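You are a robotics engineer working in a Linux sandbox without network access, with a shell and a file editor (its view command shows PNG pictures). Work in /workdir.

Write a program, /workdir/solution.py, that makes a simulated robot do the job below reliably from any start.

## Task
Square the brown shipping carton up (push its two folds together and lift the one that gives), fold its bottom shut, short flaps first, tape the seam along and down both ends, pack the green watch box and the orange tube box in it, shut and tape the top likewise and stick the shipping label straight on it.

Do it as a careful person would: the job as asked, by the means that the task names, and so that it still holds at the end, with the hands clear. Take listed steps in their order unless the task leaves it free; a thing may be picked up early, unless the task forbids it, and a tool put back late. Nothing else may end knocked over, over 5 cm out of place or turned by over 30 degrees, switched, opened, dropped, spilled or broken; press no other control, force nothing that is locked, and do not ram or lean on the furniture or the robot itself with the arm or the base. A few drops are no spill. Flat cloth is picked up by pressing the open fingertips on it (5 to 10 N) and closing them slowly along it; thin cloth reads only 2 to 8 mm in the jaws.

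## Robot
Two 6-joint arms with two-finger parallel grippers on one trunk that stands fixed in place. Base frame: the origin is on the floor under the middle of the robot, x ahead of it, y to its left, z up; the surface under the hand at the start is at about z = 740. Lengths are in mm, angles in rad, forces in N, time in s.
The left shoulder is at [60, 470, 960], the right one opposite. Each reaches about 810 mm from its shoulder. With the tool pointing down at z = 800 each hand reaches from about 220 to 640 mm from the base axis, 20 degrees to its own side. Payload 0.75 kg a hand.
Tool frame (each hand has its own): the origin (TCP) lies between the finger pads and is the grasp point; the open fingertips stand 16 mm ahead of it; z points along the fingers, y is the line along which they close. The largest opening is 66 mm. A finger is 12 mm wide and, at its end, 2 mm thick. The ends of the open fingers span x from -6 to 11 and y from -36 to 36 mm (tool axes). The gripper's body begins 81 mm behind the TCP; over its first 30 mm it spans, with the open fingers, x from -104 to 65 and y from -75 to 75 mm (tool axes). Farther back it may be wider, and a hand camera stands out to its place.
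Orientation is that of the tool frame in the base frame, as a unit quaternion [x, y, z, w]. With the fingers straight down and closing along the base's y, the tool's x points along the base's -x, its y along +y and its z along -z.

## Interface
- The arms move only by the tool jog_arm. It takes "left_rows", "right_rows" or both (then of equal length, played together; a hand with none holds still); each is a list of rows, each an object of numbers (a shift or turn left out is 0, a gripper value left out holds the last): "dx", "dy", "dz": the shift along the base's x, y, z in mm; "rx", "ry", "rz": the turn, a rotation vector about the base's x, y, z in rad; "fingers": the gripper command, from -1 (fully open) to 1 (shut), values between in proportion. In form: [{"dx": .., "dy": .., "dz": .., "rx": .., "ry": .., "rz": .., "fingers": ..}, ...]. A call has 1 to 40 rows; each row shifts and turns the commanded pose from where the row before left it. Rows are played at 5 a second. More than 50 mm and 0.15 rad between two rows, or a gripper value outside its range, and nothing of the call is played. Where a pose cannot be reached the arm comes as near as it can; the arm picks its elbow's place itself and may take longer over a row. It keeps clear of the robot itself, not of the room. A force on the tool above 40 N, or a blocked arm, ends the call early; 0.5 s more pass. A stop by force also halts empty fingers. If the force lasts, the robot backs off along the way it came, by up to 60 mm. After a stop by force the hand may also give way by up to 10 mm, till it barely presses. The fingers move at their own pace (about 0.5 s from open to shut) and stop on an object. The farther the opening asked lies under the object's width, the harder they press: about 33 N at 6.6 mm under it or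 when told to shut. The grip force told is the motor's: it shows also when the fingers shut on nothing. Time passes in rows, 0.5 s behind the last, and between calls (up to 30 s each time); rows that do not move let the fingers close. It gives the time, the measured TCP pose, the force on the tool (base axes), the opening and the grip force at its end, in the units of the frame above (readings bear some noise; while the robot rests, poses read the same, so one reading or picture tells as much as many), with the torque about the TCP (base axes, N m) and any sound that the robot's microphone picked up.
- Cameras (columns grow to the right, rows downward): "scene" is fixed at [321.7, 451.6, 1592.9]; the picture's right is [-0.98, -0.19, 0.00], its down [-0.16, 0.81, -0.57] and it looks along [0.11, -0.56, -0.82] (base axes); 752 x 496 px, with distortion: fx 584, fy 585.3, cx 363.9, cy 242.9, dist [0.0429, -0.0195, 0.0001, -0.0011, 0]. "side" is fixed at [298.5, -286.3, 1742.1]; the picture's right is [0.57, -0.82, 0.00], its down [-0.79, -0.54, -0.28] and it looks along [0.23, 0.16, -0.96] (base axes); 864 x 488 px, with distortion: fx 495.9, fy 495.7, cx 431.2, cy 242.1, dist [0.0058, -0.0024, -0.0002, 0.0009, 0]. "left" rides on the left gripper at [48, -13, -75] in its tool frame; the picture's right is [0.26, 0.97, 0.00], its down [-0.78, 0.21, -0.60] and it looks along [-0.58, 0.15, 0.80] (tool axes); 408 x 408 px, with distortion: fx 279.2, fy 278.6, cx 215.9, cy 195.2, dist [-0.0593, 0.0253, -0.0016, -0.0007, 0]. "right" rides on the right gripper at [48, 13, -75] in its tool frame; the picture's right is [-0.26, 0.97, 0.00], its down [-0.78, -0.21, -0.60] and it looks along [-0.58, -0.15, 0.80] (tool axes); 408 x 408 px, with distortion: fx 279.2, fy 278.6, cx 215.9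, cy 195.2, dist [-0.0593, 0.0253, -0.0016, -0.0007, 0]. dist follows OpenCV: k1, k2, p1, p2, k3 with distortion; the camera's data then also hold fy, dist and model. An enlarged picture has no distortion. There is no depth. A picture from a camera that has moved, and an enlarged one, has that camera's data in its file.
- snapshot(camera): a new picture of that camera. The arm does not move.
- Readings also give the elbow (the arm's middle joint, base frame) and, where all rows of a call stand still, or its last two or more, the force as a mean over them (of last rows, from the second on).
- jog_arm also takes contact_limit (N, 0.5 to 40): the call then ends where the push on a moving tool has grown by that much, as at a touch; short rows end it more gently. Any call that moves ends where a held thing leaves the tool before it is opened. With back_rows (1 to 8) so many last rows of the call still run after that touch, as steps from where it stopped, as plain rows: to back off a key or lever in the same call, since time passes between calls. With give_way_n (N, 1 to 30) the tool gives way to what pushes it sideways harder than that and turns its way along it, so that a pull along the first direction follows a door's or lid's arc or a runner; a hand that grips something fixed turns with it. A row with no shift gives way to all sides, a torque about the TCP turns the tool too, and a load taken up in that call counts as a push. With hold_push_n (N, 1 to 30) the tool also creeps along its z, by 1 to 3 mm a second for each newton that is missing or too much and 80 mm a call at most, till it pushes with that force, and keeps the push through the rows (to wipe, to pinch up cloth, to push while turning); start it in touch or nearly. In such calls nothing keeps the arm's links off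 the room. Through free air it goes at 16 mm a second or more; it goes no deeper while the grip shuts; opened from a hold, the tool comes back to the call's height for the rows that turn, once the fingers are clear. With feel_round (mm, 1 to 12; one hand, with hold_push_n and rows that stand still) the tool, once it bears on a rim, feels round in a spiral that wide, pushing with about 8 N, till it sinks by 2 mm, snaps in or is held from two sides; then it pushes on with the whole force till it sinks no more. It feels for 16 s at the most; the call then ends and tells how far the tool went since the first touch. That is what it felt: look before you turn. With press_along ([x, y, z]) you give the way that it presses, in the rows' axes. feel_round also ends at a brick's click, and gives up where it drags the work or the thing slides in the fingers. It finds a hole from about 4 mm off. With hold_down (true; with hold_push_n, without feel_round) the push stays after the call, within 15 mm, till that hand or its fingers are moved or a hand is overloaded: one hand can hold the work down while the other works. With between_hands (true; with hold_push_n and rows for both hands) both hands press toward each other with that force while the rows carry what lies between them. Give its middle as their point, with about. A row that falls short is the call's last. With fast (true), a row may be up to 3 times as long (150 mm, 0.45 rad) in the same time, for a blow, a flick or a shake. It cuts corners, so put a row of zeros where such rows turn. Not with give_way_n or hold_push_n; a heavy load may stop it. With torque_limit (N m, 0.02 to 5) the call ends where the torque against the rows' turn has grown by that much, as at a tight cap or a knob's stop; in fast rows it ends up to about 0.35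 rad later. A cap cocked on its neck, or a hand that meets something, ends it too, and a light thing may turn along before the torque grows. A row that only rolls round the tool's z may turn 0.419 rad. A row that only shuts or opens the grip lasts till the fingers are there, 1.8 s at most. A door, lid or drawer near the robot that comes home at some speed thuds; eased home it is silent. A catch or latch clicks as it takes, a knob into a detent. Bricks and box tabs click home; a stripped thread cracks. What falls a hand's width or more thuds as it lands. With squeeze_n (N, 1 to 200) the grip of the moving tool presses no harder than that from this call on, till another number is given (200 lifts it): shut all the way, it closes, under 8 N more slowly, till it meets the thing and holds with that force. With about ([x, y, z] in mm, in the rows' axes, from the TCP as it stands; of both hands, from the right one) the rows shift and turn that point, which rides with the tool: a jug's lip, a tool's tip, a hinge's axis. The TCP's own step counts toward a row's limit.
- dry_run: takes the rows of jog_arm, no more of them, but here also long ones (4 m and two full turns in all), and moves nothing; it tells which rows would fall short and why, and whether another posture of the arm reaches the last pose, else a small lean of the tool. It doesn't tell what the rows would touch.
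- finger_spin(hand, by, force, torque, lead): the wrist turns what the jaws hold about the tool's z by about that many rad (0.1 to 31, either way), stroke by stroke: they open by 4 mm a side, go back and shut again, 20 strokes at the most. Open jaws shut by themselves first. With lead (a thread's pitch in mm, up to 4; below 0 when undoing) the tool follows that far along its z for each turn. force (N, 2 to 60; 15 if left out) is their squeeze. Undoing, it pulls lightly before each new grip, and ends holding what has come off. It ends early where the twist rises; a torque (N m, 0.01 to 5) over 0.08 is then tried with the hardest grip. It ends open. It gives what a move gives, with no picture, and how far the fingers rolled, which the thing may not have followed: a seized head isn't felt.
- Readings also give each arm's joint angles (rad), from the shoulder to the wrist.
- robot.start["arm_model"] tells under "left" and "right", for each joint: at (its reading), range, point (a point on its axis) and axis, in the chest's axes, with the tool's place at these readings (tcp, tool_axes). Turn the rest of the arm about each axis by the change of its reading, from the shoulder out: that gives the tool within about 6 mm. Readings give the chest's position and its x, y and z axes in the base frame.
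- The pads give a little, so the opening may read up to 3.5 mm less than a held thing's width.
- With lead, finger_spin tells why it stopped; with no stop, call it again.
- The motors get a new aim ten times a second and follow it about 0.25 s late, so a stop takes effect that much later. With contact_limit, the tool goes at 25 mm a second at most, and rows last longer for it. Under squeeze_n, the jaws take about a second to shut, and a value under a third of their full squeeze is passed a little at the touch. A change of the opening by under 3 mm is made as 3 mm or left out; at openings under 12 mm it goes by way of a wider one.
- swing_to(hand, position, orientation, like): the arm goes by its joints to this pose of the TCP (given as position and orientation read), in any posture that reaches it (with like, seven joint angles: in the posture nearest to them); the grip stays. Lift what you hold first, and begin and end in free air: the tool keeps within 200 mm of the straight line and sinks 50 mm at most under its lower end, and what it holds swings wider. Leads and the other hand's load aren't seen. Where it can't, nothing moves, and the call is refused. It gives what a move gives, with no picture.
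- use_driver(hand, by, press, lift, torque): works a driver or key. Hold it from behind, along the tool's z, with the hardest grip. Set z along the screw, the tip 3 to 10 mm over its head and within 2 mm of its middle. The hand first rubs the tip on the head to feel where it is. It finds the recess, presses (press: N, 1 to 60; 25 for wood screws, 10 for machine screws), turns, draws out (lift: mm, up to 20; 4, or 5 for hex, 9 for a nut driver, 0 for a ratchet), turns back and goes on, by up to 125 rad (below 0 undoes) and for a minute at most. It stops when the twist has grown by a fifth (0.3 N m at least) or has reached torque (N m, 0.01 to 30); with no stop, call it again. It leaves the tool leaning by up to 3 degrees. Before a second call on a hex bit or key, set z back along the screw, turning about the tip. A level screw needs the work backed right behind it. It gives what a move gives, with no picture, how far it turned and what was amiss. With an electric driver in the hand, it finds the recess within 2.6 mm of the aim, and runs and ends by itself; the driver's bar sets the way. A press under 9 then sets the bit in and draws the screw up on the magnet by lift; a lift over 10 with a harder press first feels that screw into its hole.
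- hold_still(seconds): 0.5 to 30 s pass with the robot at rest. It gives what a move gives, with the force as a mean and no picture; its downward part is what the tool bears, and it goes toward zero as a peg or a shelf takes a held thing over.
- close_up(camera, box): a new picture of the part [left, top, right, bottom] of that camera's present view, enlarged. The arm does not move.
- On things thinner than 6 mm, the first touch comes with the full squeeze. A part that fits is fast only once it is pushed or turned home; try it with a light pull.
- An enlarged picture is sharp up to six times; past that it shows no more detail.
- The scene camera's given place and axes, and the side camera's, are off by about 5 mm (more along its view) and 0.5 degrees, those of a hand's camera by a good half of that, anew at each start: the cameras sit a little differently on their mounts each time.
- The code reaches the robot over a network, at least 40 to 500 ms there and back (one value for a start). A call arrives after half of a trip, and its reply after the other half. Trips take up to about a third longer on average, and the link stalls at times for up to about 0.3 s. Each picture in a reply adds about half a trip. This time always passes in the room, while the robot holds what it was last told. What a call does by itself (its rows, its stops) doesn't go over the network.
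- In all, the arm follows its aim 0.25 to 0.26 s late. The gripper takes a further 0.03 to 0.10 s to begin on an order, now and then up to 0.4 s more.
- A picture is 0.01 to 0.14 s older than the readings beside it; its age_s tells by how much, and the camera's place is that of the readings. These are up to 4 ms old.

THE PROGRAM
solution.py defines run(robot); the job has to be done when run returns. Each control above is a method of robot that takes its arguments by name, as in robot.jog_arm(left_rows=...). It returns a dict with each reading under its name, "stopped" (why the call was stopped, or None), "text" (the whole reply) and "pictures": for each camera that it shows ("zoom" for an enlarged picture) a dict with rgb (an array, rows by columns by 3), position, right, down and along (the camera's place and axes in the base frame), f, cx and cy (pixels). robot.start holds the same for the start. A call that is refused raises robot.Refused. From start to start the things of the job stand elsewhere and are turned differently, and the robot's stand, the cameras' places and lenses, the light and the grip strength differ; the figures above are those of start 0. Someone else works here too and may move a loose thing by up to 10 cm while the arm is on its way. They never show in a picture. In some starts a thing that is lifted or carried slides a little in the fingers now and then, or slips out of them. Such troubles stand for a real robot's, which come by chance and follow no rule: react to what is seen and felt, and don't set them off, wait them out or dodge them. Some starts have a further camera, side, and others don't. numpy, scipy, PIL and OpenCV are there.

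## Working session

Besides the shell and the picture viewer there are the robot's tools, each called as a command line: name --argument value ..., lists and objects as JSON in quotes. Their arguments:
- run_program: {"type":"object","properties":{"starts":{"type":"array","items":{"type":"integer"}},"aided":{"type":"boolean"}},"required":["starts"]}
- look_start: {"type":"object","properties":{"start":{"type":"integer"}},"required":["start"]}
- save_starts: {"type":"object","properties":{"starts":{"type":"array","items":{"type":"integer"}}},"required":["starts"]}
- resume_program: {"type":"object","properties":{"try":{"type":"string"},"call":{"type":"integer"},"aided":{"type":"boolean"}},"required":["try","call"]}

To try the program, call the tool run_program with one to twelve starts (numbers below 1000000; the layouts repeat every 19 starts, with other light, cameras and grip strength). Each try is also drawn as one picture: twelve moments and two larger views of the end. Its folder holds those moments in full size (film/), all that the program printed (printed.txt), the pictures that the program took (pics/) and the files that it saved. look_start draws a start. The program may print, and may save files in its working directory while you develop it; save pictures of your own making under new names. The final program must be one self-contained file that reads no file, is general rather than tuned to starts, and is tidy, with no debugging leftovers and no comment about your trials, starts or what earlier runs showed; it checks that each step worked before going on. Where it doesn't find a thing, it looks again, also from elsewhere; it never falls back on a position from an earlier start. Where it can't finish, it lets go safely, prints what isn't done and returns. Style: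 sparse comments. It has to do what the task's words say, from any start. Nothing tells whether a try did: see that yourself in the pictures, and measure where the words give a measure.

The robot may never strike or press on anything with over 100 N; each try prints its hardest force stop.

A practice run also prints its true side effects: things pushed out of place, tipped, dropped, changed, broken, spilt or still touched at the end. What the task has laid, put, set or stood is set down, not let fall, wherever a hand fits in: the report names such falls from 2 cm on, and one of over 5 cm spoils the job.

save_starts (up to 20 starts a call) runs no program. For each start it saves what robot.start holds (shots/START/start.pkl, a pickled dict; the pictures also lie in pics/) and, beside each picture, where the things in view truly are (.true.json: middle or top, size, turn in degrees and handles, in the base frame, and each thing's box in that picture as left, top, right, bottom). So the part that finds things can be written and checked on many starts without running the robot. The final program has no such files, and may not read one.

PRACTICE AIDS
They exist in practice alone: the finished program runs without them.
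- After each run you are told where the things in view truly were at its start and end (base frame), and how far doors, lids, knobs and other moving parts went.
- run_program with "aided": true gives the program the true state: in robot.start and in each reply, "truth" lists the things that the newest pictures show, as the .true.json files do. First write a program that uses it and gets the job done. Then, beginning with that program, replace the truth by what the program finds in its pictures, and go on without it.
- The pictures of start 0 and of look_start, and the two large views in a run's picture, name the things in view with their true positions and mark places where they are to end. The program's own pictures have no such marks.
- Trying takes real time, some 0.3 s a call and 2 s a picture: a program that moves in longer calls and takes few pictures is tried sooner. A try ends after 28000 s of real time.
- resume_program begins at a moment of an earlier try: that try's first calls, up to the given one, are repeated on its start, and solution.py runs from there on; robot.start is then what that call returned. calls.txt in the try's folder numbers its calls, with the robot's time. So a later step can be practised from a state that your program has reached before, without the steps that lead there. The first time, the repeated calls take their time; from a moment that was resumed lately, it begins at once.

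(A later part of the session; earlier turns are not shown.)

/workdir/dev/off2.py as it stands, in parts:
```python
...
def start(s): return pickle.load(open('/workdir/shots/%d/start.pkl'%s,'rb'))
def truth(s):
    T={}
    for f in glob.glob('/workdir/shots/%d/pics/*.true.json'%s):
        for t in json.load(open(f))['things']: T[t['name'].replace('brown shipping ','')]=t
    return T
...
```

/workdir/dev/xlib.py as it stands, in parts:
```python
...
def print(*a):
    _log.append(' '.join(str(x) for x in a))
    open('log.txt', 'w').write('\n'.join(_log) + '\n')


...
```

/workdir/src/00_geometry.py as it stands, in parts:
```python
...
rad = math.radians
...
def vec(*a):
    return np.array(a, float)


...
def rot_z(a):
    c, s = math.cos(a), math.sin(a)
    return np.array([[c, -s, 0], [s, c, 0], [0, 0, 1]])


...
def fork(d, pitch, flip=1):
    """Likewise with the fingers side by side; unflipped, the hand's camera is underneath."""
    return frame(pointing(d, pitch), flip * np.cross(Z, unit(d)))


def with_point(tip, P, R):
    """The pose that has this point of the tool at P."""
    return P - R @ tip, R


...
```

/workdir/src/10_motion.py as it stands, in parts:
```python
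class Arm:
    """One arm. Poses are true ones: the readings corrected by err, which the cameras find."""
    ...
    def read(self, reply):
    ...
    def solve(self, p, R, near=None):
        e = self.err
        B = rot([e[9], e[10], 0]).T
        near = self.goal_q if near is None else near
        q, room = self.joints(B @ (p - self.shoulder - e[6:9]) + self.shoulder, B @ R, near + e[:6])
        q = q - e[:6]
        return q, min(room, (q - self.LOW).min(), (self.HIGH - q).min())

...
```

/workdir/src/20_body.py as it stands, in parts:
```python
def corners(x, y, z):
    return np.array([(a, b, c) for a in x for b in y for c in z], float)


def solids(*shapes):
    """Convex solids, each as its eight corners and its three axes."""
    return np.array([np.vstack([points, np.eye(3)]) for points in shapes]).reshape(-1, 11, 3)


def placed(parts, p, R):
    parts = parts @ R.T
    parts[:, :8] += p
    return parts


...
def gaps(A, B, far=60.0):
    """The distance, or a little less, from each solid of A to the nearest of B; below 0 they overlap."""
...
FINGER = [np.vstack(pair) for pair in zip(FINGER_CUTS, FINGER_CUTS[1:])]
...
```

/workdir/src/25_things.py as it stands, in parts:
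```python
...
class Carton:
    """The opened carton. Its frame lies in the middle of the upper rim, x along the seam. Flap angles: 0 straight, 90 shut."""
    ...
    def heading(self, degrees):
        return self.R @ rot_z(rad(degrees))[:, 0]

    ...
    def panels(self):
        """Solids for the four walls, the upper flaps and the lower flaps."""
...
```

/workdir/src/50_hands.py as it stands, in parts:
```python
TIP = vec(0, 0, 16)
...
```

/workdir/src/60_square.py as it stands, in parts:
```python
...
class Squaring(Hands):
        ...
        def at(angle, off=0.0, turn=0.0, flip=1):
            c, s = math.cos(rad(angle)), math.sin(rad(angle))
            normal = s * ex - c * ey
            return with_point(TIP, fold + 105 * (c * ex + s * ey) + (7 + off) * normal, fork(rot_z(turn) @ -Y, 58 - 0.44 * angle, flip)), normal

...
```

```bash
cd /workdir && cat dev/xlib.py dev/xjob.py dev/exp.py dev/mk.sh dev/sim.py dev/lg dev/off2.py
```

```text
import pickle, time, zlib
np.set_printoptions(precision=2, suppress=True, linewidth=200)
_log = []


def print(*a):
    _log.append(' '.join(str(x) for x in a))
    open('log.txt', 'w').write('\n'.join(_log) + '\n')


TR = {}
_heard = Rig.heard


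def heard(self, r):
    for t in (r.get('truth') or []):
        TR[t['name'].replace('brown shipping ', '')] = t
    if 'left_position' in r:
        self.last = r
        self.calls = getattr(self, 'calls', 0) + 1
        extra = [l for l in r['text'].split('\n') if not l.startswith(('left_', 'right_', 'chest', 'time_s', 'left joints', 'right joints', 'truth', 'stops so far'))]
        if any(extra) and self.calls > 1:
            print('  NOTE', ' / '.join(extra)[:260])
    return _heard(self, r)


Rig.heard = heard


def show(rig, arm, tag=''):
    p, R = arm.pose
    print(tag, arm.name[0], 't=%.0f' % rig.last['time_s'], p, 'lag', arm.goal[0] - p, 'a%.1f' % np.degrees(norm(unrot(R @ arm.goal[1].T))), 'F', arm.force, 'op', arm.opening)


def state(tag=''):
    s = ' '.join('%s=%.0f' % (''.join(w[0] for w in n.split()[1:]), t['now']) for n, t in sorted(TR.items()) if 'now' in t)
    c = TR.get('carton', {})
    print(tag, '|', c.get('centre'), c.get('yaw'), c.get('tilt'), s)


def true_flat():
    c = TR['carton']; a = rad(c['yaw'])
    return vec(c['centre'][0] - 105 * math.cos(a), c['centre'][1] - 105 * math.sin(a), a)


DOWN = frame(-Z, Y)
PARK = {'left': vec(330, 430, 1050), 'right': vec(330, -560, 1080)}


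def park(rig, *arms):
    rig.sweep({a: [a.solve(PARK[a.name], DOWN, vec(0, 0, 1.5, 0, 1.5, 0))[0]] for a in arms})


def xcalibrate(rig):
    pose = true_flat(); rng = np.random.default_rng(1); sights = []
    park(rig, rig.left, rig.right)
    for n in list(rig.fixed):
        cam = rig.look(n); m = match_flat(cam, free_view(rig, cam), pose, 9)
        print(n, m and len(m[0]))
        if m: sights.append((n, cam, m))
    for arm in (rig.left, rig.right):
        views = choose_views(arm, on_table(pose, vec(180, 0, 0)), 6, rng)
        home = arm.goal_q
        while views:
            q = views.pop(int(np.argmin([abs(v - arm.goal_q).sum() for v in views])))
            rig.sweep({arm: [q] if way_clear(arm, arm.goal_q, q) else [home, q]})
            cam = rig.look(arm.name); m = match_flat(cam, free_view(rig, cam), pose, 48)
            show(rig, arm, m and len(m[0]))
            if m: sights.append((arm.name, cam, m))
        park(rig, arm)
    pose, mis = adjust(rig, pose, sights, 0.1)
    print(pose, np.round(mis, 2).tolist())
    for a in (rig.left, rig.right):
        print(np.degrees(a.err[:6]), a.err[6:9], np.degrees(a.err[9:11]), a.err[11:14], np.degrees(a.err[14:]))
    print(rig.fixed_err)
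    for a in (rig.left, rig.right): a.goal_q = a.goal_q
    pickle.dump(dict(err={h: a.err for h, a in rig.arms.items()}, mount={h: a.mount for h, a in rig.arms.items()}, fixed_err=rig.fixed_err, fixed={n: dict(c.__dict__, rgb=None, shape=c.rgb.shape) for n, c in rig.fixed.items()}), open('calib.pkl', 'wb'))
    return pose


def xrig(robot, calib=None):
    rig = Rig(robot); rig.heard(robot.start)
    if calib:
        d = pickle.loads(calib)
        for h, a in rig.arms.items():
            a.err, a.mount = d['err'][h], d['mount'][h]
        rig.fixed_err = d['fixed_err']
        for n, c in d['fixed'].items():
            cam = Camera.__new__(Camera); cam.__dict__.update(c); cam.rgb = np.zeros(c['shape'], np.uint8); rig.fixed[n] = cam
    return rig


JL = []


def jlog(rig, arm):
    """commanded-minus-read joint angles against the joint torques that the wrench reading implies"""
    qa = arm.joints(*arm.aim, arm.q)[0]
    R0 = arm.chain(arm.q)[1]
    Jw = np.array([unrot(arm.chain(arm.q + 1e-4 * e)[1] @ R0.T) for e in np.eye(6)]).T / 1e-4
    tau = arm.force @ arm.jacobian(arm.q, np.zeros(3)) / 1000 + np.array(rig.last[arm.name + '_torque']) @ Jw
    JL.append((arm.name, qa - arm.q - arm.sag(arm.q), tau, arm.q))
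    pickle.dump(JL, open('jl.pkl', 'wb'))


def ang(n):
    return TR['carton ' + n]['now']


def tip_pose(P, R, t):
    return np.asarray(P, float) - R @ t, R


QNEAR = vec(0.6, 0.4, 1.3, 0, 1.2, 0)


def angs():
    return ' '.join('%s=%.0f' % (''.join(w[0] for w in n.split()[1:]), t['now']) for n, t in sorted(TR.items()) if 'now' in t and (abs(t['now']) > 0.5 and 'back wall' not in n))


def begin(rig, ways, grips=None):
    qs = {}
    for arm, way in ways.items():
        q, room = arm.posture(way)
        print('posture', arm.name, q, 'room %.2f' % room)
        qs[arm] = [q]
    why = rig.sweep(qs, grips)
    for arm in ways:
        if abs(arm.q - qs[arm][0]).max() > 0.15: print('  POSTURE OFF', arm.name, arm.q, why)


class Counting:
    def __init__(self, robot, n=0):
        self.robot, self.n, self.start, self.Refused = robot, n, robot.start, robot.Refused

    def __getattr__(self, name):
        f = getattr(self.robot, name)
        def call(**k):
            self.n += 1
            return f(**k)
        return call


def tblock(t, grow=0):
    return block(vec(*t['centre']), rot_z(rad(t['yaw'])), vec(*t['size']) + grow)


class Truthful:
    def note(self, tag=''):
        c = self.true_carton(False)
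        loc = (lambda a: (a.point - c.p) @ c.R) if c else (lambda a: a.point)
        print('%-10s t=%.0f' % (tag, self.rig.last['time_s']), *[v for a in (self.left, self.right) if not c or norm(loc(a)) < 330 for v in (a.name[0].upper(), np.round(loc(a)).astype(int), np.round(a.force).astype(int))], 'op %.1f' % self.right.opening,
              *((np.round(c.p).astype(int), 'yaw %.0f tilt %.0f skew %.0f' % (np.degrees(np.arctan2(c.R[1, 0], c.R[0, 0])), np.degrees(np.arccos(c.R[2, 2])), c.skew), np.round(np.nan_to_num(c.upper, nan=999)).astype(int), np.round(np.nan_to_num(c.lower, nan=999)).astype(int)) if c else (angs(), [TR['carton'].get(k) for k in ('centre', 'yaw', 'tilt')])))
        if tag in getattr(self, 'shots', ()):
            self.rig.look('scene')
        if tag in getattr(self, 'zooms', ()):
            for n in self.rig.fixed: self.rig.zoom(n, self.carton.p, 190)
        if self.right.weight[0] and 'handles' in TR.get('red tape gun', {}) and c:
            p, R = self.right.pose; G = R @ GUN_HOLD.T; t = TR['red tape gun']; c0 = vec(*t['centre'])
            turn = np.cross(unit(G @ vec(-93.4, -17, 0)), unit(vec(*t['handles'][0]) - c0)); roller = c0 + rot(turn) @ G @ ROLLER
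            print('      roller', np.round((roller - c.p) @ c.R).astype(int), 'off in gun', np.round((roller - p - G @ (ROLLER - GUN_GRIP)) @ G).astype(int), 'turn', np.round(np.degrees(turn @ G), 1), 'T', np.round(self.rig.last['right_torque'], 1))

    def chosen(self, arm, way_for, best):
        print('  choose', arm.name, way_for.__name__, 'room %.1f' % best[0], tuple(getattr(o, '__name__', o) for o in best[1]), best[3])
        if best[0] < 8:
            things, how = self.asked; q = best[3]; T = things(*best[1]) if callable(things) else things
            for i, pose in enumerate(best[2]):
                q, room = arm.solve(*pose, q); parts = arm_solids(arm, q, np.broadcast_to(how.get('opening'), len(best[2]))[i]); k = how.get('skip', 0)
                g = gaps(parts[k:], T); h = gaps(parts[:-2], TRUNK) - 10; j = gaps(T, parts[k:]).argmin()
                if min(g.min(), h.min(), 150 * room, 150 * (abs(q[4]) - 0.25)) < best[0] + 4 or room < 0:
                    print('     pose', i, pose[0], 'q', q, 'room %.2f' % room, 'part', g.argmin() + k, 'gap %.1f' % g.min(), 'to', T[j, :8].mean(0), 'trunk', h.argmin(), '%.1f' % h.min())

    def choose(self, arm, way_for, options, things, least=2, **how):
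        self.asked = things, how
        return super().choose(arm, way_for, options, things, least, **how)

    def true_carton(self, look=True):
        if look:
            self.rig.look('scene')
        if SIM: return self.carton
        t = lambda n, k: vec(*TR['carton ' + n][k])
        try:
            f, b = vec(*TR['carton']['centre']), t('back wall', 'centre')
            down = unit(t('left wall', 'axis')); ex = unit(t('left wall', 'pivot') - t('back wall', 'pivot'))
        except KeyError:
            return None
        a = lambda n: TR.get('carton ' + n + ' flap', {}).get('now', np.nan)
        bottom, top = ([a(w + ' ' + e) for w in ('left', 'front', 'right', 'back')] for e in ('bottom', 'top'))
        if abs(down[2]) < 0.7: return None
        R = frame(down, np.cross(down, ex)); skew = 90 - ang('left wall')
        if down[2] < 0:
            R = R * (-1, 1, -1); skew = -skew
            bottom, top = [[v[2], v[1], v[0], v[3]] for v in (top, bottom)]
        return Carton((f + b) / 2 + 53 * R[:, 2], R, skew, bottom, top)

    def see_things(self):
        for n in self.rig.fixed: self.rig.look(n)
        TR.setdefault('red tape gun', dict(centre=[495, -510, 769], yaw=10, size=[307, 125, 58]))
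        self.things = {'table': solids(corners((285, 1100), (-900, 900), (300, TABLE))), 'leaflet': solids(corners((760, 960), (-370, 30), (740, 1010))),
                       'feeder': block(vec(630, 140, 777), np.eye(3), (122, 122, 78)), 'board': tblock(TR['order board']),
                       'green': tblock(TR['green watch box']), 'orange': tblock(TR['orange tube box'])}
        self.see_gun()
        self.flat = true_flat()
        self.place = 405, -85, 0.0

    def see_gun(self):
        g = TR['red tape gun']; self.gun = vec(*g['centre']), rot_z(rad(g['yaw']))
        self.things['gun'] = placed(GUN, *self.gun)
        return self.gun

    def see_raised_flap(self):
        self.rig.look('scene')
        return true_flat(), (44 if SIM else -ang('back bottom flap'))

    def see_carton(self):
        c = self.true_carton()
        if c is None: raise Trouble('carton fell')
        c.upper = np.where(np.isnan(c.upper), self.carton.upper, c.upper); c.lower = np.where(np.isnan(c.lower), self.carton.lower, c.lower)
        self.carton = c.but(R=rot_z(math.atan2(c.R[1, 0], c.R[0, 0])))
        self.note('seen')

    def drag0(self):
        rig, Rr = self.rig, self.right
        W = lambda *p: on_table(self.flat, vec(*p)); Rr.tip = TIP
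        RD = fork(rot_z(self.flat[2])[:, 1], 90); pd = lambda *p: with_point(TIP, W(*p), RD)
        self.travel(Rr, Rr.solve(*pd(170, 0, 120), QNEAR)[0], OPEN)
        rig.move({Rr: [pd(170, 0, 20)]}); rig.settle(Rr)
        rig.move({Rr: [pd(170, 0, 12)]}, loads={Rr: -8 * Z})
        rig.move({Rr: [pd(160, 42, 12)]}, step=8)
        p, R = Rr.pose; rig.move({Rr: [(p + 5 * Z, R)]}, loads={Rr: 0 * Z}, step=2); rig.move({Rr: [pd(200, 0, 150)]})
        self.flat = true_flat() + (vec(36, 8, 0) if SIM else 0)


SIM = False


def xrun(robot, cls, stages, state=None, calib=None):
    """Runs the stages, with a checkpoint after each."""
    robot = Counting(robot)
    job = cls(robot); rig = job.rig
    rig.heard(robot.start)
    done = []
    if calib:
        d = pickle.loads(calib)
        for h, a in rig.arms.items():
            a.err, a.mount = d['err'][h], d['mount'][h]
        rig.fixed_err = d['fixed_err']
    if state:
        d = pickle.loads(zlib.decompress(state))
        robot.n, done = d['n'], d['done']
        for k, v in d['TR'].items(): TR.setdefault(k, v)
        for h, a in rig.arms.items():
            a.__dict__.update(d['arms'][h]); a.read(robot.start) if not SIM else None
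        rig.fixed_err = d['fixed_err']; rig.fixed = {}
        for n, c in d['fixed'].items():
            cam = Camera.__new__(Camera); cam.__dict__.update(c); cam.rgb = np.zeros(c['shape'], np.uint8); rig.fixed[n] = cam
        for k, v in d['job'].items():
            setattr(job, k, Carton(**v[1]) if isinstance(v, tuple) and len(v) == 2 and isinstance(v[0], str) and v[0] == 'Carton' else v)
        if SIM:
            for a in rig.arms.values(): robot.robot.sync(a)
    for i, name in enumerate(stages):
        if i < len(done): continue
        print('==', i, name, 't=%.0f' % rig.last['time_s'], 'calls', robot.n)
        try:
            eval('job.' + name + ('' if name.endswith(')') else '()'))
        except Trouble as e:
            print('TROUBLE', e); job.note('trouble')
            if SIM: raise
            return job
        done.append(name)
        plain = {k: ('Carton', v.__dict__) if isinstance(v, Carton) else v for k, v in job.__dict__.items() if k not in ('rig', 'left', 'right', 'shots', 'asked')}
        d = dict(n=robot.n, done=done, TR=TR, arms={h: a.__dict__ for h, a in rig.arms.items()}, fixed_err=rig.fixed_err, job=plain,
                 fixed={n: dict(c.__dict__, rgb=None, shape=c.rgb.shape) for n, c in rig.fixed.items()})
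        open('ck%02d.pkl' % i, 'wb').write(zlib.compress(pickle.dumps(d)))
    return job
class Job(Truthful, Squaring, Shutting, Taping):
    shots = ('folded', 'seam held')
    zooms = ('ready', 'along', 'near leg', 'taped')


def run(robot):
    xrun(robot, Job, ['see_things', 'drag0', 'raise_flap', 'pinch_flap', 'open_walls', 'stand_up', 'see_carton', 'shift_carton(job.place)', 'see_carton', 'crease(125, {job.right: FAR})', 'see_carton', 'nip(FAR)', 'see_carton', 'crease(125, {job.right: NEAR})', 'see_carton', 'nip(NEAR)', 'see_carton',
    'crease(55, {job.right: LEFT})', 'see_carton', 'fold_long_flaps', 'hold_seam', 'take_gun', 'see_carton', 'lay_tape'], STATE, CALIB)
#!/bin/bash
# mk.sh [start with stored calibration | -] [run stage]   (embeds the checkpoint after that stage)
cd /workdir; cat src/[0-8]*.py dev/xlib.py dev/xjob.py > solution.py
python3 - "$@" >> solution.py <<'P'
import sys,glob,pickle,zlib
a=sys.argv[1:]
print('CALIB =', repr(open('/workdir/v/calib%s.pkl'%a[0],'rb').read()) if a and a[0]!='-' else None)
if len(a)>2:
    d=sorted(glob.glob('/workdir/runs/%s*'%a[1]))[-1]; b=open(d+'/ck%02d.pkl'%int(a[2]),'rb').read()
    print('STATE =',repr(b)); s=pickle.loads(zlib.decompress(b)); sys.stderr.write('resume %s call %d after %s\n'%(d.split('/')[-1],s['n'],s['done'][-1]))
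else: print('STATE = None')
P
cat dev/exp.py >> solution.py; python3 -m py_compile solution.py
# kinematic stub: runs solution.py's run() without physics
import sys,pickle,json,glob,numpy as np
from scipy.spatial.transform import Rotation
src=open('/workdir/solution.py').read(); G={'__name__':'sol'}
import os; os.chdir('/tmp'); exec(compile(src,'solution.py','exec'),G)
s=int(sys.argv[1]) if len(sys.argv)>1 else 0
class Robot:
    class Refused(Exception): pass
    def __init__(self):
        self.start=pickle.load(open('/workdir/shots/%d/start.pkl'%s,'rb')); T={}
        for f in glob.glob('/workdir/shots/%d/pics/*.true.json'%s):
            for t in json.load(open(f))['things']: T[t['name']]=t
        self.start['truth']=list(T.values()); self.r=dict(self.start); self.r['stopped']=None; self.r['text']=''
    def jog_arm(self,**k):
        rig=G['RIG']
        for h,a in rig.arms.items():
            if h+'_rows' in k:
                q=a.goal_q; p,R=a.chain(q)[:2]
                self.r[h+'_position']=p; self.r[h+'_orientation']=Rotation.from_matrix(R).as_quat(); self.r[h+'_joint angles']=np.insert(q,2,0)
                n=len(k[h+'_rows'])
                f=k[h+'_rows'][-1].get('fingers')
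                if f is not None: self.r[h+'_opening']=max(21.8 if h=='right' and p[1]<-380 and p[2]<800 else 2.2,33*(1-f))
        self.r['time_s']+=0.2*n+0.7
        return dict(self.r)
    def swing_to(self,hand,position,orientation,like):
        self.r[hand+'_position']=position; self.r[hand+'_orientation']=orientation; self.r[hand+'_joint angles']=like; return dict(self.r)
    def sync(self,a):
        h=a.name; q=a.goal_q; p,R=a.chain(q)[:2]
        self.r[h+'_position']=p; self.r[h+'_orientation']=Rotation.from_matrix(R).as_quat(); self.r[h+'_joint angles']=np.insert(q,2,0); self.r[h+'_opening']=a.opening
    def snapshot(self,camera): return dict(pictures=self.start['pictures'],text='')
    def hold_still(self,seconds): return dict(self.r)
    def close_up(self,camera,box): return dict(pictures={'zoom':self.start['pictures'][camera]},text='')
R0=G['Rig'].__init__
def init(self,robot): R0(self,robot); G['RIG']=self
G['Rig'].__init__=init
G['SIM']=True
try: G['run'](Robot())
except G['Trouble'] as e: pass
finally: print('\n'.join(G['_log']))
#!/bin/bash
d=$(ls -d /workdir/runs/${1}* | tail -1); cat $d/log.txt; tail -12 $d/printed.txt
import json,glob,pickle,sys,os
exec(''.join(open(f).read() for f in sorted(glob.glob('/workdir/src/[0-8]*.py'))))
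from PIL import Image
np.set_printoptions(precision=1, suppress=True, linewidth=200)
def rundir(n=None,s=None):
    return sorted(glob.glob('/workdir/runs/'+('' if n is None else '%03d'%n)+'*'+('' if s is None else 'start%d'%s)))[-1]
def loadpic(path):
    d=json.load(open(path[:-4]+'.json')); d['rgb']=np.array(Image.open(path).convert('RGB')); return d
def load(n,k,s=None):
    return Camera(loadpic(sorted(glob.glob(rundir(n,s)+'/pics/%03d_*.png'%k))[0]))
def rect(cam,o,ex,ey,xr,yr,s=3,grid=20,g=0.7):
    xs=np.arange(xr[0],xr[1],1/s); ys=np.arange(yr[1],yr[0],-1/s)
    P=np.asarray(o,float)+xs[None,:,None]*np.asarray(ex,float)+ys[:,None,None]*np.asarray(ey,float)
    uv=cam.project(P).astype(np.float32)
    im=cv2.remap(cam.rgb,uv[...,0],uv[...,1],cv2.INTER_LINEAR)
    im=(255*(im/255.)**g).astype(np.uint8)
    if grid:
        o2=im.copy()
        for x in range(int(np.ceil(xr[0]/grid)*grid),int(xr[1]),grid):
            c=int((x-xr[0])*s); cv2.line(o2,(c,0),(c,im.shape[0]),(0,255,255),1); cv2.putText(im,str(x),(c+1,10),0,0.33,(0,0,255))
        for y in range(int(np.ceil(yr[0]/grid)*grid),int(yr[1]),grid):
            c=int((yr[1]-y)*s); cv2.line(o2,(0,c),(im.shape[1],c),(0,255,255),1); cv2.putText(im,str(y),(1,c-2),0,0.33,(0,0,255))
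        im=cv2.addWeighted(im,0.75,o2,0.25,0)
    return im
def save(im,n='a'): Image.fromarray(im).save('/workdir/v/%s.png'%n)
def tile(ims,cols,W,H=None):
    H=H or int(W*0.66); out=np.zeros((H*((len(ims)+cols-1)//cols),W*cols,3),np.uint8)
    for k,a in enumerate(ims):
        s=min(W/a.shape[1],H/a.shape[0]); a=cv2.resize(a,(int(a.shape[1]*s),int(a.shape[0]*s)),interpolation=cv2.INTER_AREA)
        out[(k//cols)*H:(k//cols)*H+a.shape[0],(k%cols)*W:(k%cols)*W+a.shape[1]]=a
    return out
def outline(im,mask,col=(0,255,255)):
    im=np.ascontiguousarray(im); cv2.drawContours(im,cv2.findContours(mask.astype(np.uint8),cv2.RETR_LIST,cv2.CHAIN_APPROX_NONE)[0],-1,col,1); return im
def start(s): return pickle.load(open('/workdir/shots/%d/start.pkl'%s,'rb'))
def truth(s):
    T={}
    for f in glob.glob('/workdir/shots/%d/pics/*.true.json'%s):
        for t in json.load(open(f))['things']: T[t['name'].replace('brown shipping ','')]=t
    return T
class Stub:
    def __init__(self,s): self.start=start(s)
```

```bash
cd /workdir && dev/lg 045 | cut -c1-230 | tail -70; ls runs | tail -5; ls runs/045*
```

```text
== 23 lay_tape t=266 calls 165
cross 0.10805334095233532 55 38 [ 1.08 -0.13  2.2   0.57 -0.26  1.41]
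ready      t=275 L [  1 -16   2] [-4  3 15] R [144   0 -58] [ 7  4 -4] op 21.8 [407 -84 922] yaw -5 tilt 0 skew 2 [90 87 92 90] [0 0 0 1]
      roller [142   3 -53] off in gun [-5 -1 -2] turn [-0.   0.1  0.4] T [-0.   0.1 -0.1]
  NOTE heard: rip
108 -52 0 80 t=278 L [  2 -17   2] [-5  4 14] R [109   5 -54] [13  3 -4] op 22.6 [406 -84 922] yaw -5 tilt 0 skew 2 [90 87 92 90] [0 0 0 2]
      roller [122   7 -50] off in gun [-2 13 -2] turn [-0.   0.1  4.8] T [-0.2 -0.8 -0. ]
  NOTE heard: rip
108 -25 0 80 t=279 L [  2 -17   2] [-3  2 14] R [109   3 -33] [ 6  2 -6] op 22.6 [406 -84 922] yaw -5 tilt 0 skew 2 [90 87 92 90] [0 0 0 2]
      roller [121   6 -29] off in gun [-1 13 -3] turn [-0.1  0.4  4.8] T [ 0.1 -0.8 -0.1]
  NOTE heard: rip
108 3 0 78 t=281 L [  2 -17   2] [-3  2 15] R [107   5  -3] [ 5  0 -5] op 22.6 [406 -84 922] yaw -5 tilt 0 skew 2 [90 87 92 90] [0 0 0 2]
      roller [121  10   2] off in gun [-2 14 -4] turn [-0.2  1.   5.1] T [-0.  -0.7 -0.1]
108 3 30 76 t=282 L [  2 -17   2] [-2  3 15] R [102   6   1] [12  3 -1] op 22.9 [406 -84 922] yaw -5 tilt 0 skew 2 [90 87 92 90] [0 0 0 2]
      roller [117  11   5] off in gun [-1 15 -6] turn [-0.2  1.2  5.5] T [ 0.1 -0.8 -0. ]
108 3 60 74 t=283 L [  1 -16   2] [-2  2 15] R [101   3   0] [11  3  0] op 22.9 [406 -84 922] yaw -5 tilt 0 skew 2 [90 87 92 90] [0 0 0 2]
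      roller [117  10   5] off in gun [ 0 17 -7] turn [-0.3  1.8  5.8] T [ 0.1 -0.7  0.1]
108 3 90 72 t=284 L [  1 -16   2] [-2  2 14] R [105  -1  -3] [ 7  3 -1] op 22.9 [406 -84 922] yaw -5 tilt 0 skew 2 [90 87 92 90] [0 0 0 2]
      roller [121   6   2] off in gun [-1 17 -7] turn [-0.3  1.9  5.9] T [ 0.  -0.2  0. ]
  NOTE heard: rip, rip
70 3 90 53 t=288 L [  6 -16   2] [-4  3 13] R [77 -5  1] [7 2 3] op 23.7 [402 -84 922] yaw -5 tilt 0 skew -1 [91 87 92 90] [0 0 0 2]
      roller [100   2  17] off in gun [-1 28 -7] turn [-0.4  2.1  9. ] T [-0.1 -0.5  0. ]
  NOTE heard: rip
aside      t=293 L [19 43  2] [-1  0 14] R [61  5  0] [3 2 1] op 22.9 [402 -84 922] yaw -5 tilt 0 skew -1 [91 90 92 90] [0 0 0 2]
      roller [79  8 13] off in gun [-1 22 -3] turn [-0.2  1.   7.2] T [ 0.1 -0.4 -0. ]
  NOTE heard: rip
55 3 90 46 t=295 L [19 43  2] [-2  1 14] R [47  6 -3] [4 1 2] op 22.9 [402 -84 922] yaw -5 tilt 0 skew -1 [91 90 92 90] [0 0 0 2]
      roller [65  9 13] off in gun [-1 24 -4] turn [-0.2  1.1  7.5] T [-0.1 -0.4  0. ]
after      t=296 L [19 43  2] [ 0  3 14] R [45  2 -6] [2 3 0] op 22.9 [402 -84 922] yaw -5 tilt 0 skew -1 [91 90 92 90] [0 0 0 2]
      roller [57  5 14] off in gun [-1 24 -3] turn [-0.2  1.2  7.4] T [-0.  -0.3 -0. ]
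  NOTE heard: rip
14 3 90 28 t=298 L [19 43  2] [-2  1 13] R [ 5  4 -7] [3 4 1] op 22.9 [402 -84 922] yaw -5 tilt 0 skew -1 [91 90 92 90] [0 0 0 2]
      roller [16  7 14] off in gun [-1 23 -4] turn [-0.3  1.5  7.2] T [-0.  -0.5  0.1]
  NOTE heard: rip, rip
-26 3 90 28 t=300 L [19 43  2] [-2  1 13] R [-36   4  -7] [1 4 0] op 22.9 [402 -84 922] yaw -5 tilt 0 skew -1 [91 90 92 90] [0 0 0 2]
      roller [-24   7  14] off in gun [ 0 24 -3] turn [-0.3  1.5  7.5] T [-0.  -0.4  0.1]
  NOTE heard: rip
-67 3 90 28 t=302 L [19 43  2] [-2  3 14] R [-78   3  -6] [2 2 0] op 22.9 [402 -84 922] yaw -5 tilt 0 skew -1 [91 90 92 90] [0 0 0 2]
      roller [-66   6  15] off in gun [-1 24 -4] turn [-0.3  1.7  7.6] T [ 0.  -0.3  0.1]
  NOTE heard: rip
-108 3 90 28 t=305 L [19 43  2] [ 0  2 14] R [-118    1   -7] [ 0 -3  1] op 22.9 [402 -84 922] yaw -5 tilt 0 skew -1 [91 90 92 90] [0 0 0 2]
      roller [-106    2   15] off in gun [-1 25 -2] turn [-0.2  1.1  7.8] T [-0.  -0.4  0.1]
along      t=305 L [19 43  2] [ 0  2 14] R [-118    1   -7] [ 0 -3  1] op 22.9 [402 -84 922] yaw -5 tilt 0 skew -1 [91 90 92 90] [0 0 0 2]
      roller [-128   -4  -18] off in gun [ -3 -15   5] turn [ 0.1 -0.4 -2.2] T [-0.  -0.4  0.1]
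-108 3 120 28 t=306 L [19 43  2] [-2  0 14] R [-121   -5  -18] [ 0 -2 -4] op 21.8 [402 -84 922] yaw -5 tilt 0 skew -1 [91 90 92 90] [0 0 0 2]
      roller [-120   -7  -15] off in gun [-1  4  2] turn [-0.1  0.4  1.6] T [0.1 0.4 0.2]
  NOTE heard: rip
-108 3 150 28 t=307 L [19 43  2] [-1  1 14] R [-120   -4  -14] [-3  1 -3] op 21.8 [402 -84 922] yaw -5 tilt 0 skew -1 [91 90 92 90] [0 0 0 2]
      roller [-121  -10  -14] off in gun [-2  0  5] turn [ 0.1 -0.4  0.8] T [0.1 1.  0.1]
-108 3 180 28 t=308 L [19 43  2] [-1  0 14] R [-117   -3   -8] [-6  0 -3] op 21.5 [403 -83 922] yaw -5 tilt 0 skew -1 [91 90 92 90] [0 1 0 2]
      roller [-122  -14  -11] off in gun [-3 -5 11] turn [ 0.4 -2.1 -0.4] T [ 0.1  1.2 -0.1]
round      t=308 L [19 43  2] [-1  0 14] R [-117   -3   -8] [-6  0 -3] op 21.5 [403 -83 922] yaw -5 tilt 0 skew -1 [91 90 92 90] [0 1 0 2]
      roller [-122  -14  -11] off in gun [-3 -5 11] turn [ 0.4 -2.1 -0.4] T [ 0.1  1.2 -0.1]
  NOTE heard: rip
-108 -25 180 28 t=310 L [19 43  2] [ 0  0 13] R [-116   -3  -31] [-6  1 -1] op 21.5 [404 -82 922] yaw -5 tilt 0 skew -1 [91 90 92 90] [0 1 0 2]
      roller [-122  -13  -35] off in gun [-3 -6 10] turn [ 0.3 -1.7 -0.6] T [ 0.   1.2 -0. ]
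  NOTE heard: rip
-108 -52 180 28 t=311 L [19 43  2] [ 0  1 14] R [-117   -3  -57] [-6  0 -2] op 21.5 [404 -82 922] yaw -5 tilt 0 skew -1 [91 90 92 90] [0 1 0 2]
      roller [-122  -14  -60] off in gun [-3 -4 11] turn [ 0.4 -2.  -0.3] T [ 0.   1.  -0.1]
near leg   t=311 L [19 43  2] [ 0  1 14] R [-117   -3  -57] [-6  0 -2] op 21.5 [404 -82 922] yaw -5 tilt 0 skew -1 [91 90 92 90] [0 1 0 2]
      roller [-122  -14  -60] off in gun [-3 -4 11] turn [ 0.4 -2.  -0.3] T [ 0.   1.  -0.1]
  NOTE heard: snap
taped      t=314 L [19 42  2] [-1  1 15] R [-145    1   44] [ 0  1 -7] op 21.5 [404 -82 922] yaw -5 tilt 0 skew -1 [91 90 92 90] [0 1 0 2]
      roller [-149  -10   42] off in gun [-3 -4 12] turn [ 0.4 -1.9 -0.5] T [0.1 0.2 0. ]
041_start0
042_start0
043_start0
044_start0
045_start0
calls.txt
ck23.pkl
film
film.png
log.txt
pics
printed.txt
solution.py
```

```bash
cd /workdir && python3 - <<'P'
exec(open('dev/off2.py').read())
for s in range(19):
    T=truth(s)
    f=lambda n:(np.round(T[n]['centre'][:2]).astype(int).tolist(),round(T[n]['yaw'])) if n in T else None
    print(s,'carton',f('carton'),'gun',f('red tape gun'),'board',f('order board'),'gr',f('green watch box'),'or',f('orange tube box'),'label',[ (k,f(k)) for k in T if 'label' in k], 'side' in start(s)['pictures'])
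print([ (k,T[k]) for k in T if 'carton' not in k])
P
```

```text
0 carton ([430, -148], -90) gun None board ([420, 170], -90) gr ([455, 100], -77) or ([483, 223], 162) label [('shipping label', ([604, 140], -90))] True
1 carton ([387, -117], -115) gun ([381, -522], 3) board ([319, 205], -93) gr ([409, 146], 73) or ([402, 275], 111) label [('shipping label', ([526, 94], -68)), ('label feeder', ([550, 104], -68))] True
2 carton ([452, -154], -93) gun None board ([409, 217], -99) gr ([367, 266], 20) or ([503, 209], -124) label [('shipping label', ([614, 163], -96))] True
3 carton ([448, -181], -62) gun None board ([425, 120], -106) gr ([355, 156], 29) or ([484, 79], -121) label [('shipping label', ([621, 72], -90))] True
4 carton ([382, -276], -83) gun None board None gr ([401, -6], -123) or ([261, 107], 10) label [('shipping label', ([517, -24], -107))] True
5 carton ([378, -127], -83) gun None board ([396, 208], -105) gr ([333, 130], -163) or ([468, 262], -81) label [('shipping label', ([575, 116], -83)), ('label feeder', ([601, 119], -83))] True
6 carton ([486, -38], -92) gun None board ([420, 220], -90) gr ([337, 223], -167) or ([499, 169], 73) label [('shipping label', ([604, 190], -90)), ('label feeder', ([630, 190], -90))] True
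7 carton ([421, -81], -68) gun None board ([357, 230], -97) gr ([308, 314], 12) or ([452, 242], 82) label [('shipping label', ([563, 163], -91)), ('label feeder', ([589, 163], -91))] True
8 carton None gun ([460, -629], 3) board None gr ([324, 153], -9) or ([456, 17], -176) label [('shipping label', ([566, 10], -83))] True
9 carton ([399, -127], -52) gun None board ([381, 152], -88) gr ([382, 108], 179) or ([473, 160], -76) label [('shipping label', ([566, 126], -82)), ('label feeder', ([592, 130], -82))] True
10 carton ([384, -96], -85) gun None board ([374, 269], -81) gr ([329, 306], -102) or ([430, 216], -2) label [('shipping label', ([558, 194], -77)), ('label feeder', ([583, 200], -77))] True
11 carton ([392, -130], -81) gun None board ([346, 137], -103) gr ([315, 183], 113) or ([426, 151], -100) label [('shipping label', ([511, 82], -87))] True
12 carton ([495, -155], -93) gun None board ([433, 194], -75) gr ([389, 143], -154) or ([503, 274], 94) label [('shipping label', ([628, 120], -103)), ('label feeder', ([653, 114], -103))] True
13 carton ([442, -109], -68) gun None board ([370, 163], -103) gr ([314, 256], -141) or ([431, 96], -7) label [('shipping label', ([568, 120], -80)), ('label feeder', ([593, 124], -80))] True
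14 carton ([433, -174], -57) gun None board ([408, 125], -88) gr ([378, 88], -172) or ([463, 112], -89) label [('shipping label', ([626, 95], -91))] True
15 carton ([448, -199], -41) gun None board ([437, 116], -95) gr ([367, 175], -79) or ([455, 186], 100) label [('shipping label', ([617, 81], -115)), ('label feeder', ([641, 70], -115))] True
16 carton ([376, -72], -76) gun ([440, -417], 7) board ([361, 232], -90) gr ([322, 195], 47) or ([447, 209], 47) label [('shipping label', ([577, 234], -104))] True
17 carton ([445, -144], -72) gun None board ([420, 170], -90) gr ([343, 135], -46) or ([496, 104], -124) label [('shipping label', ([601, 123], -88))] True
18 carton ([457, -143], -82) gun None board ([370, 181], -96) gr ([334, 257], 177) or ([292, 169], 179) label [('shipping label', ([570, 149], -103))] True
[('green watch box', {'name': 'green watch box', 'centre': [334.0, 257.0, 770.0], 'size': [90.0, 55.0, 42.0], 'yaw': 177.0, 'tilt': 0, 'foot_top_z': [749.0, 791.0], 'box': [281, 26, 378, 133]}), ('orange tube box', {'name': 'orange tube box', 'centre': [292.0, 169.0, 768.0], 'size': [105.0, 38.0, 38.0], 'yaw': 179.0, 'tilt': 0, 'foot_top_z': [749.0, 787.0], 'box': [225, -22, 293, 82]}), ('shipping label', {'name': 'shipping label', 'centre': [570.0, 149.0, 815.0], 'size': [76.0, 114.0, 0.0], 'yaw': -103.0, 'tilt': 0, 'foot_top_z': [814.0, 816.0], 'box': [155, 206, 232, 271]}), ('order board', {'name': 'order board', 'centre': [370.0, 181.0, 744.0], 'size': [160.0, 190.0, 9.0], 'yaw': -96.0, 'tilt': 0, 'foot_top_z': [740.0, 749.0], 'box': [165, -22, 350, 173]})]
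```

```bash
cd /workdir
cat > dev/scan3.py <<'P'
exec(open('/workdir/dev/off2.py').read())
import itertools
arm=Arm('left',start(0))
def hs(name,opening):
    side=1
    return solids(*[(piece + opening / 2 * Y) * (1, s, 1) for piece in FINGER for s in (1, -1)],
                  corners((-33, 33), (-75, 75), (-128, -81)), corners((33, 65), (-13 * side - 16, -13 * side + 16), (-111, -79)),
                  corners((-104, -33), (-30, 30), (-111, -85)),corners((-118, -33), (-30, 30), (-145, -111)), corners((-35, 35), (-40, 40), (-228, -128)))
H=hs('left',61)
for splay in (25,35,45,55):
  for (xc,yc,yaw) in ((405,-85,0),(385,-60,0),(375,-30,0),(360,0,0),(385,-60,20),(385,-60,-20)):
    box=Carton(vec(xc,yc,740+3.5+106-3.5),rot_z(rad(yaw)),0,(0,-splay,0,-splay),(90,90,90,90)); P=box.panels()[:8]
    best=(-99,)
    for psi,tau,oy,ox,g in itertools.product(range(0,181,15),range(0,31,4),(-20,-10,0,10),(-8,0,8),(-15,0,15)):
        d=box.heading(psi)  # toward the wrist
        if 45*abs(math.cos(rad(psi)))+27.5*abs(math.sin(rad(psi)))+abs(ox)>47: continue
        if 45*abs(math.sin(rad(psi)))+27.5*abs(math.cos(rad(psi)))+abs(oy)>68: continue
        R=fork(-d,90-tau); c=box.at(ox,oy,0); c[2]=745+42-12
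        p,R=with_point(TIP,c+g*d,R)
        q,room=arm.solve(p,R,vec(0.8,0.3,1.3,0,1.2,0))
        if room<0.01: continue
        gap=gaps(placed(H,p,R),P).min()
        if gap>best[0]: best=(round(gap,1),psi,tau,oy,ox,g,round(room,2))
    print(splay,(xc,yc,yaw),best)
P
python3 dev/scan3.py
```

```text
25 (405, -85, 0) (np.float64(2.0), 120, 24, -10, 0, -15, np.float64(0.1))
25 (385, -60, 0) (np.float64(7.4), 120, 20, -10, 0, -15, np.float64(0.21))
25 (375, -30, 0) (np.float64(7.4), 120, 20, -10, 0, -15, np.float64(0.34))
25 (360, 0, 0) (np.float64(7.4), 120, 20, -10, 0, -15, np.float64(0.45))
25 (385, -60, 20) (np.float64(7.4), 120, 20, -10, 0, -15, np.float64(0.19))
25 (385, -60, -20) (np.float64(7.4), 120, 20, -10, 0, -15, np.float64(0.2))
35 (405, -85, 0) (np.float64(2.6), 120, 24, -10, 0, -15, np.float64(0.1))
35 (385, -60, 0) (np.float64(14.1), 90, 20, -20, -8, -15, np.float64(0.14))
35 (375, -30, 0) (np.float64(14.1), 90, 20, -20, -8, -15, np.float64(0.29))
35 (360, 0, 0) (np.float64(14.1), 90, 20, -20, -8, -15, np.float64(0.41))
35 (385, -60, 20) (np.float64(14.1), 90, 20, -20, -8, -15, np.float64(0.15))
35 (385, -60, -20) (np.float64(14.1), 90, 20, -20, -8, -15, np.float64(0.09))
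45 (405, -85, 0) (np.float64(3.1), 120, 24, -10, 0, -15, np.float64(0.1))
45 (385, -60, 0) (np.float64(16.0), 90, 16, -20, -8, -15, np.float64(0.05))
45 (375, -30, 0) (np.float64(16.0), 90, 16, -20, -8, -15, np.float64(0.24))
45 (360, 0, 0) (np.float64(16.0), 90, 16, -20, -8, -15, np.float64(0.38))
45 (385, -60, 20) (np.float64(16.0), 90, 16, -20, -8, -15, np.float64(0.06))
45 (385, -60, -20) (np.float64(16.0), 90, 16, -20, -8, -15, np.float64(0.01))
55 (405, -85, 0) (np.float64(3.2), 120, 24, -10, 0, -15, np.float64(0.1))
55 (385, -60, 0) (np.float64(21.2), 90, 16, -20, -8, -15, np.float64(0.05))
55 (375, -30, 0) (np.float64(21.2), 90, 16, -20, -8, -15, np.float64(0.24))
55 (360, 0, 0) (np.float64(21.2), 90, 16, -20, -8, -15, np.float64(0.38))
55 (385, -60, 20) (np.float64(21.2), 90, 16, -20, -8, -15, np.float64(0.06))
55 (385, -60, -20) (np.float64(21.2), 90, 16, -20, -8, -15, np.float64(0.01))
```

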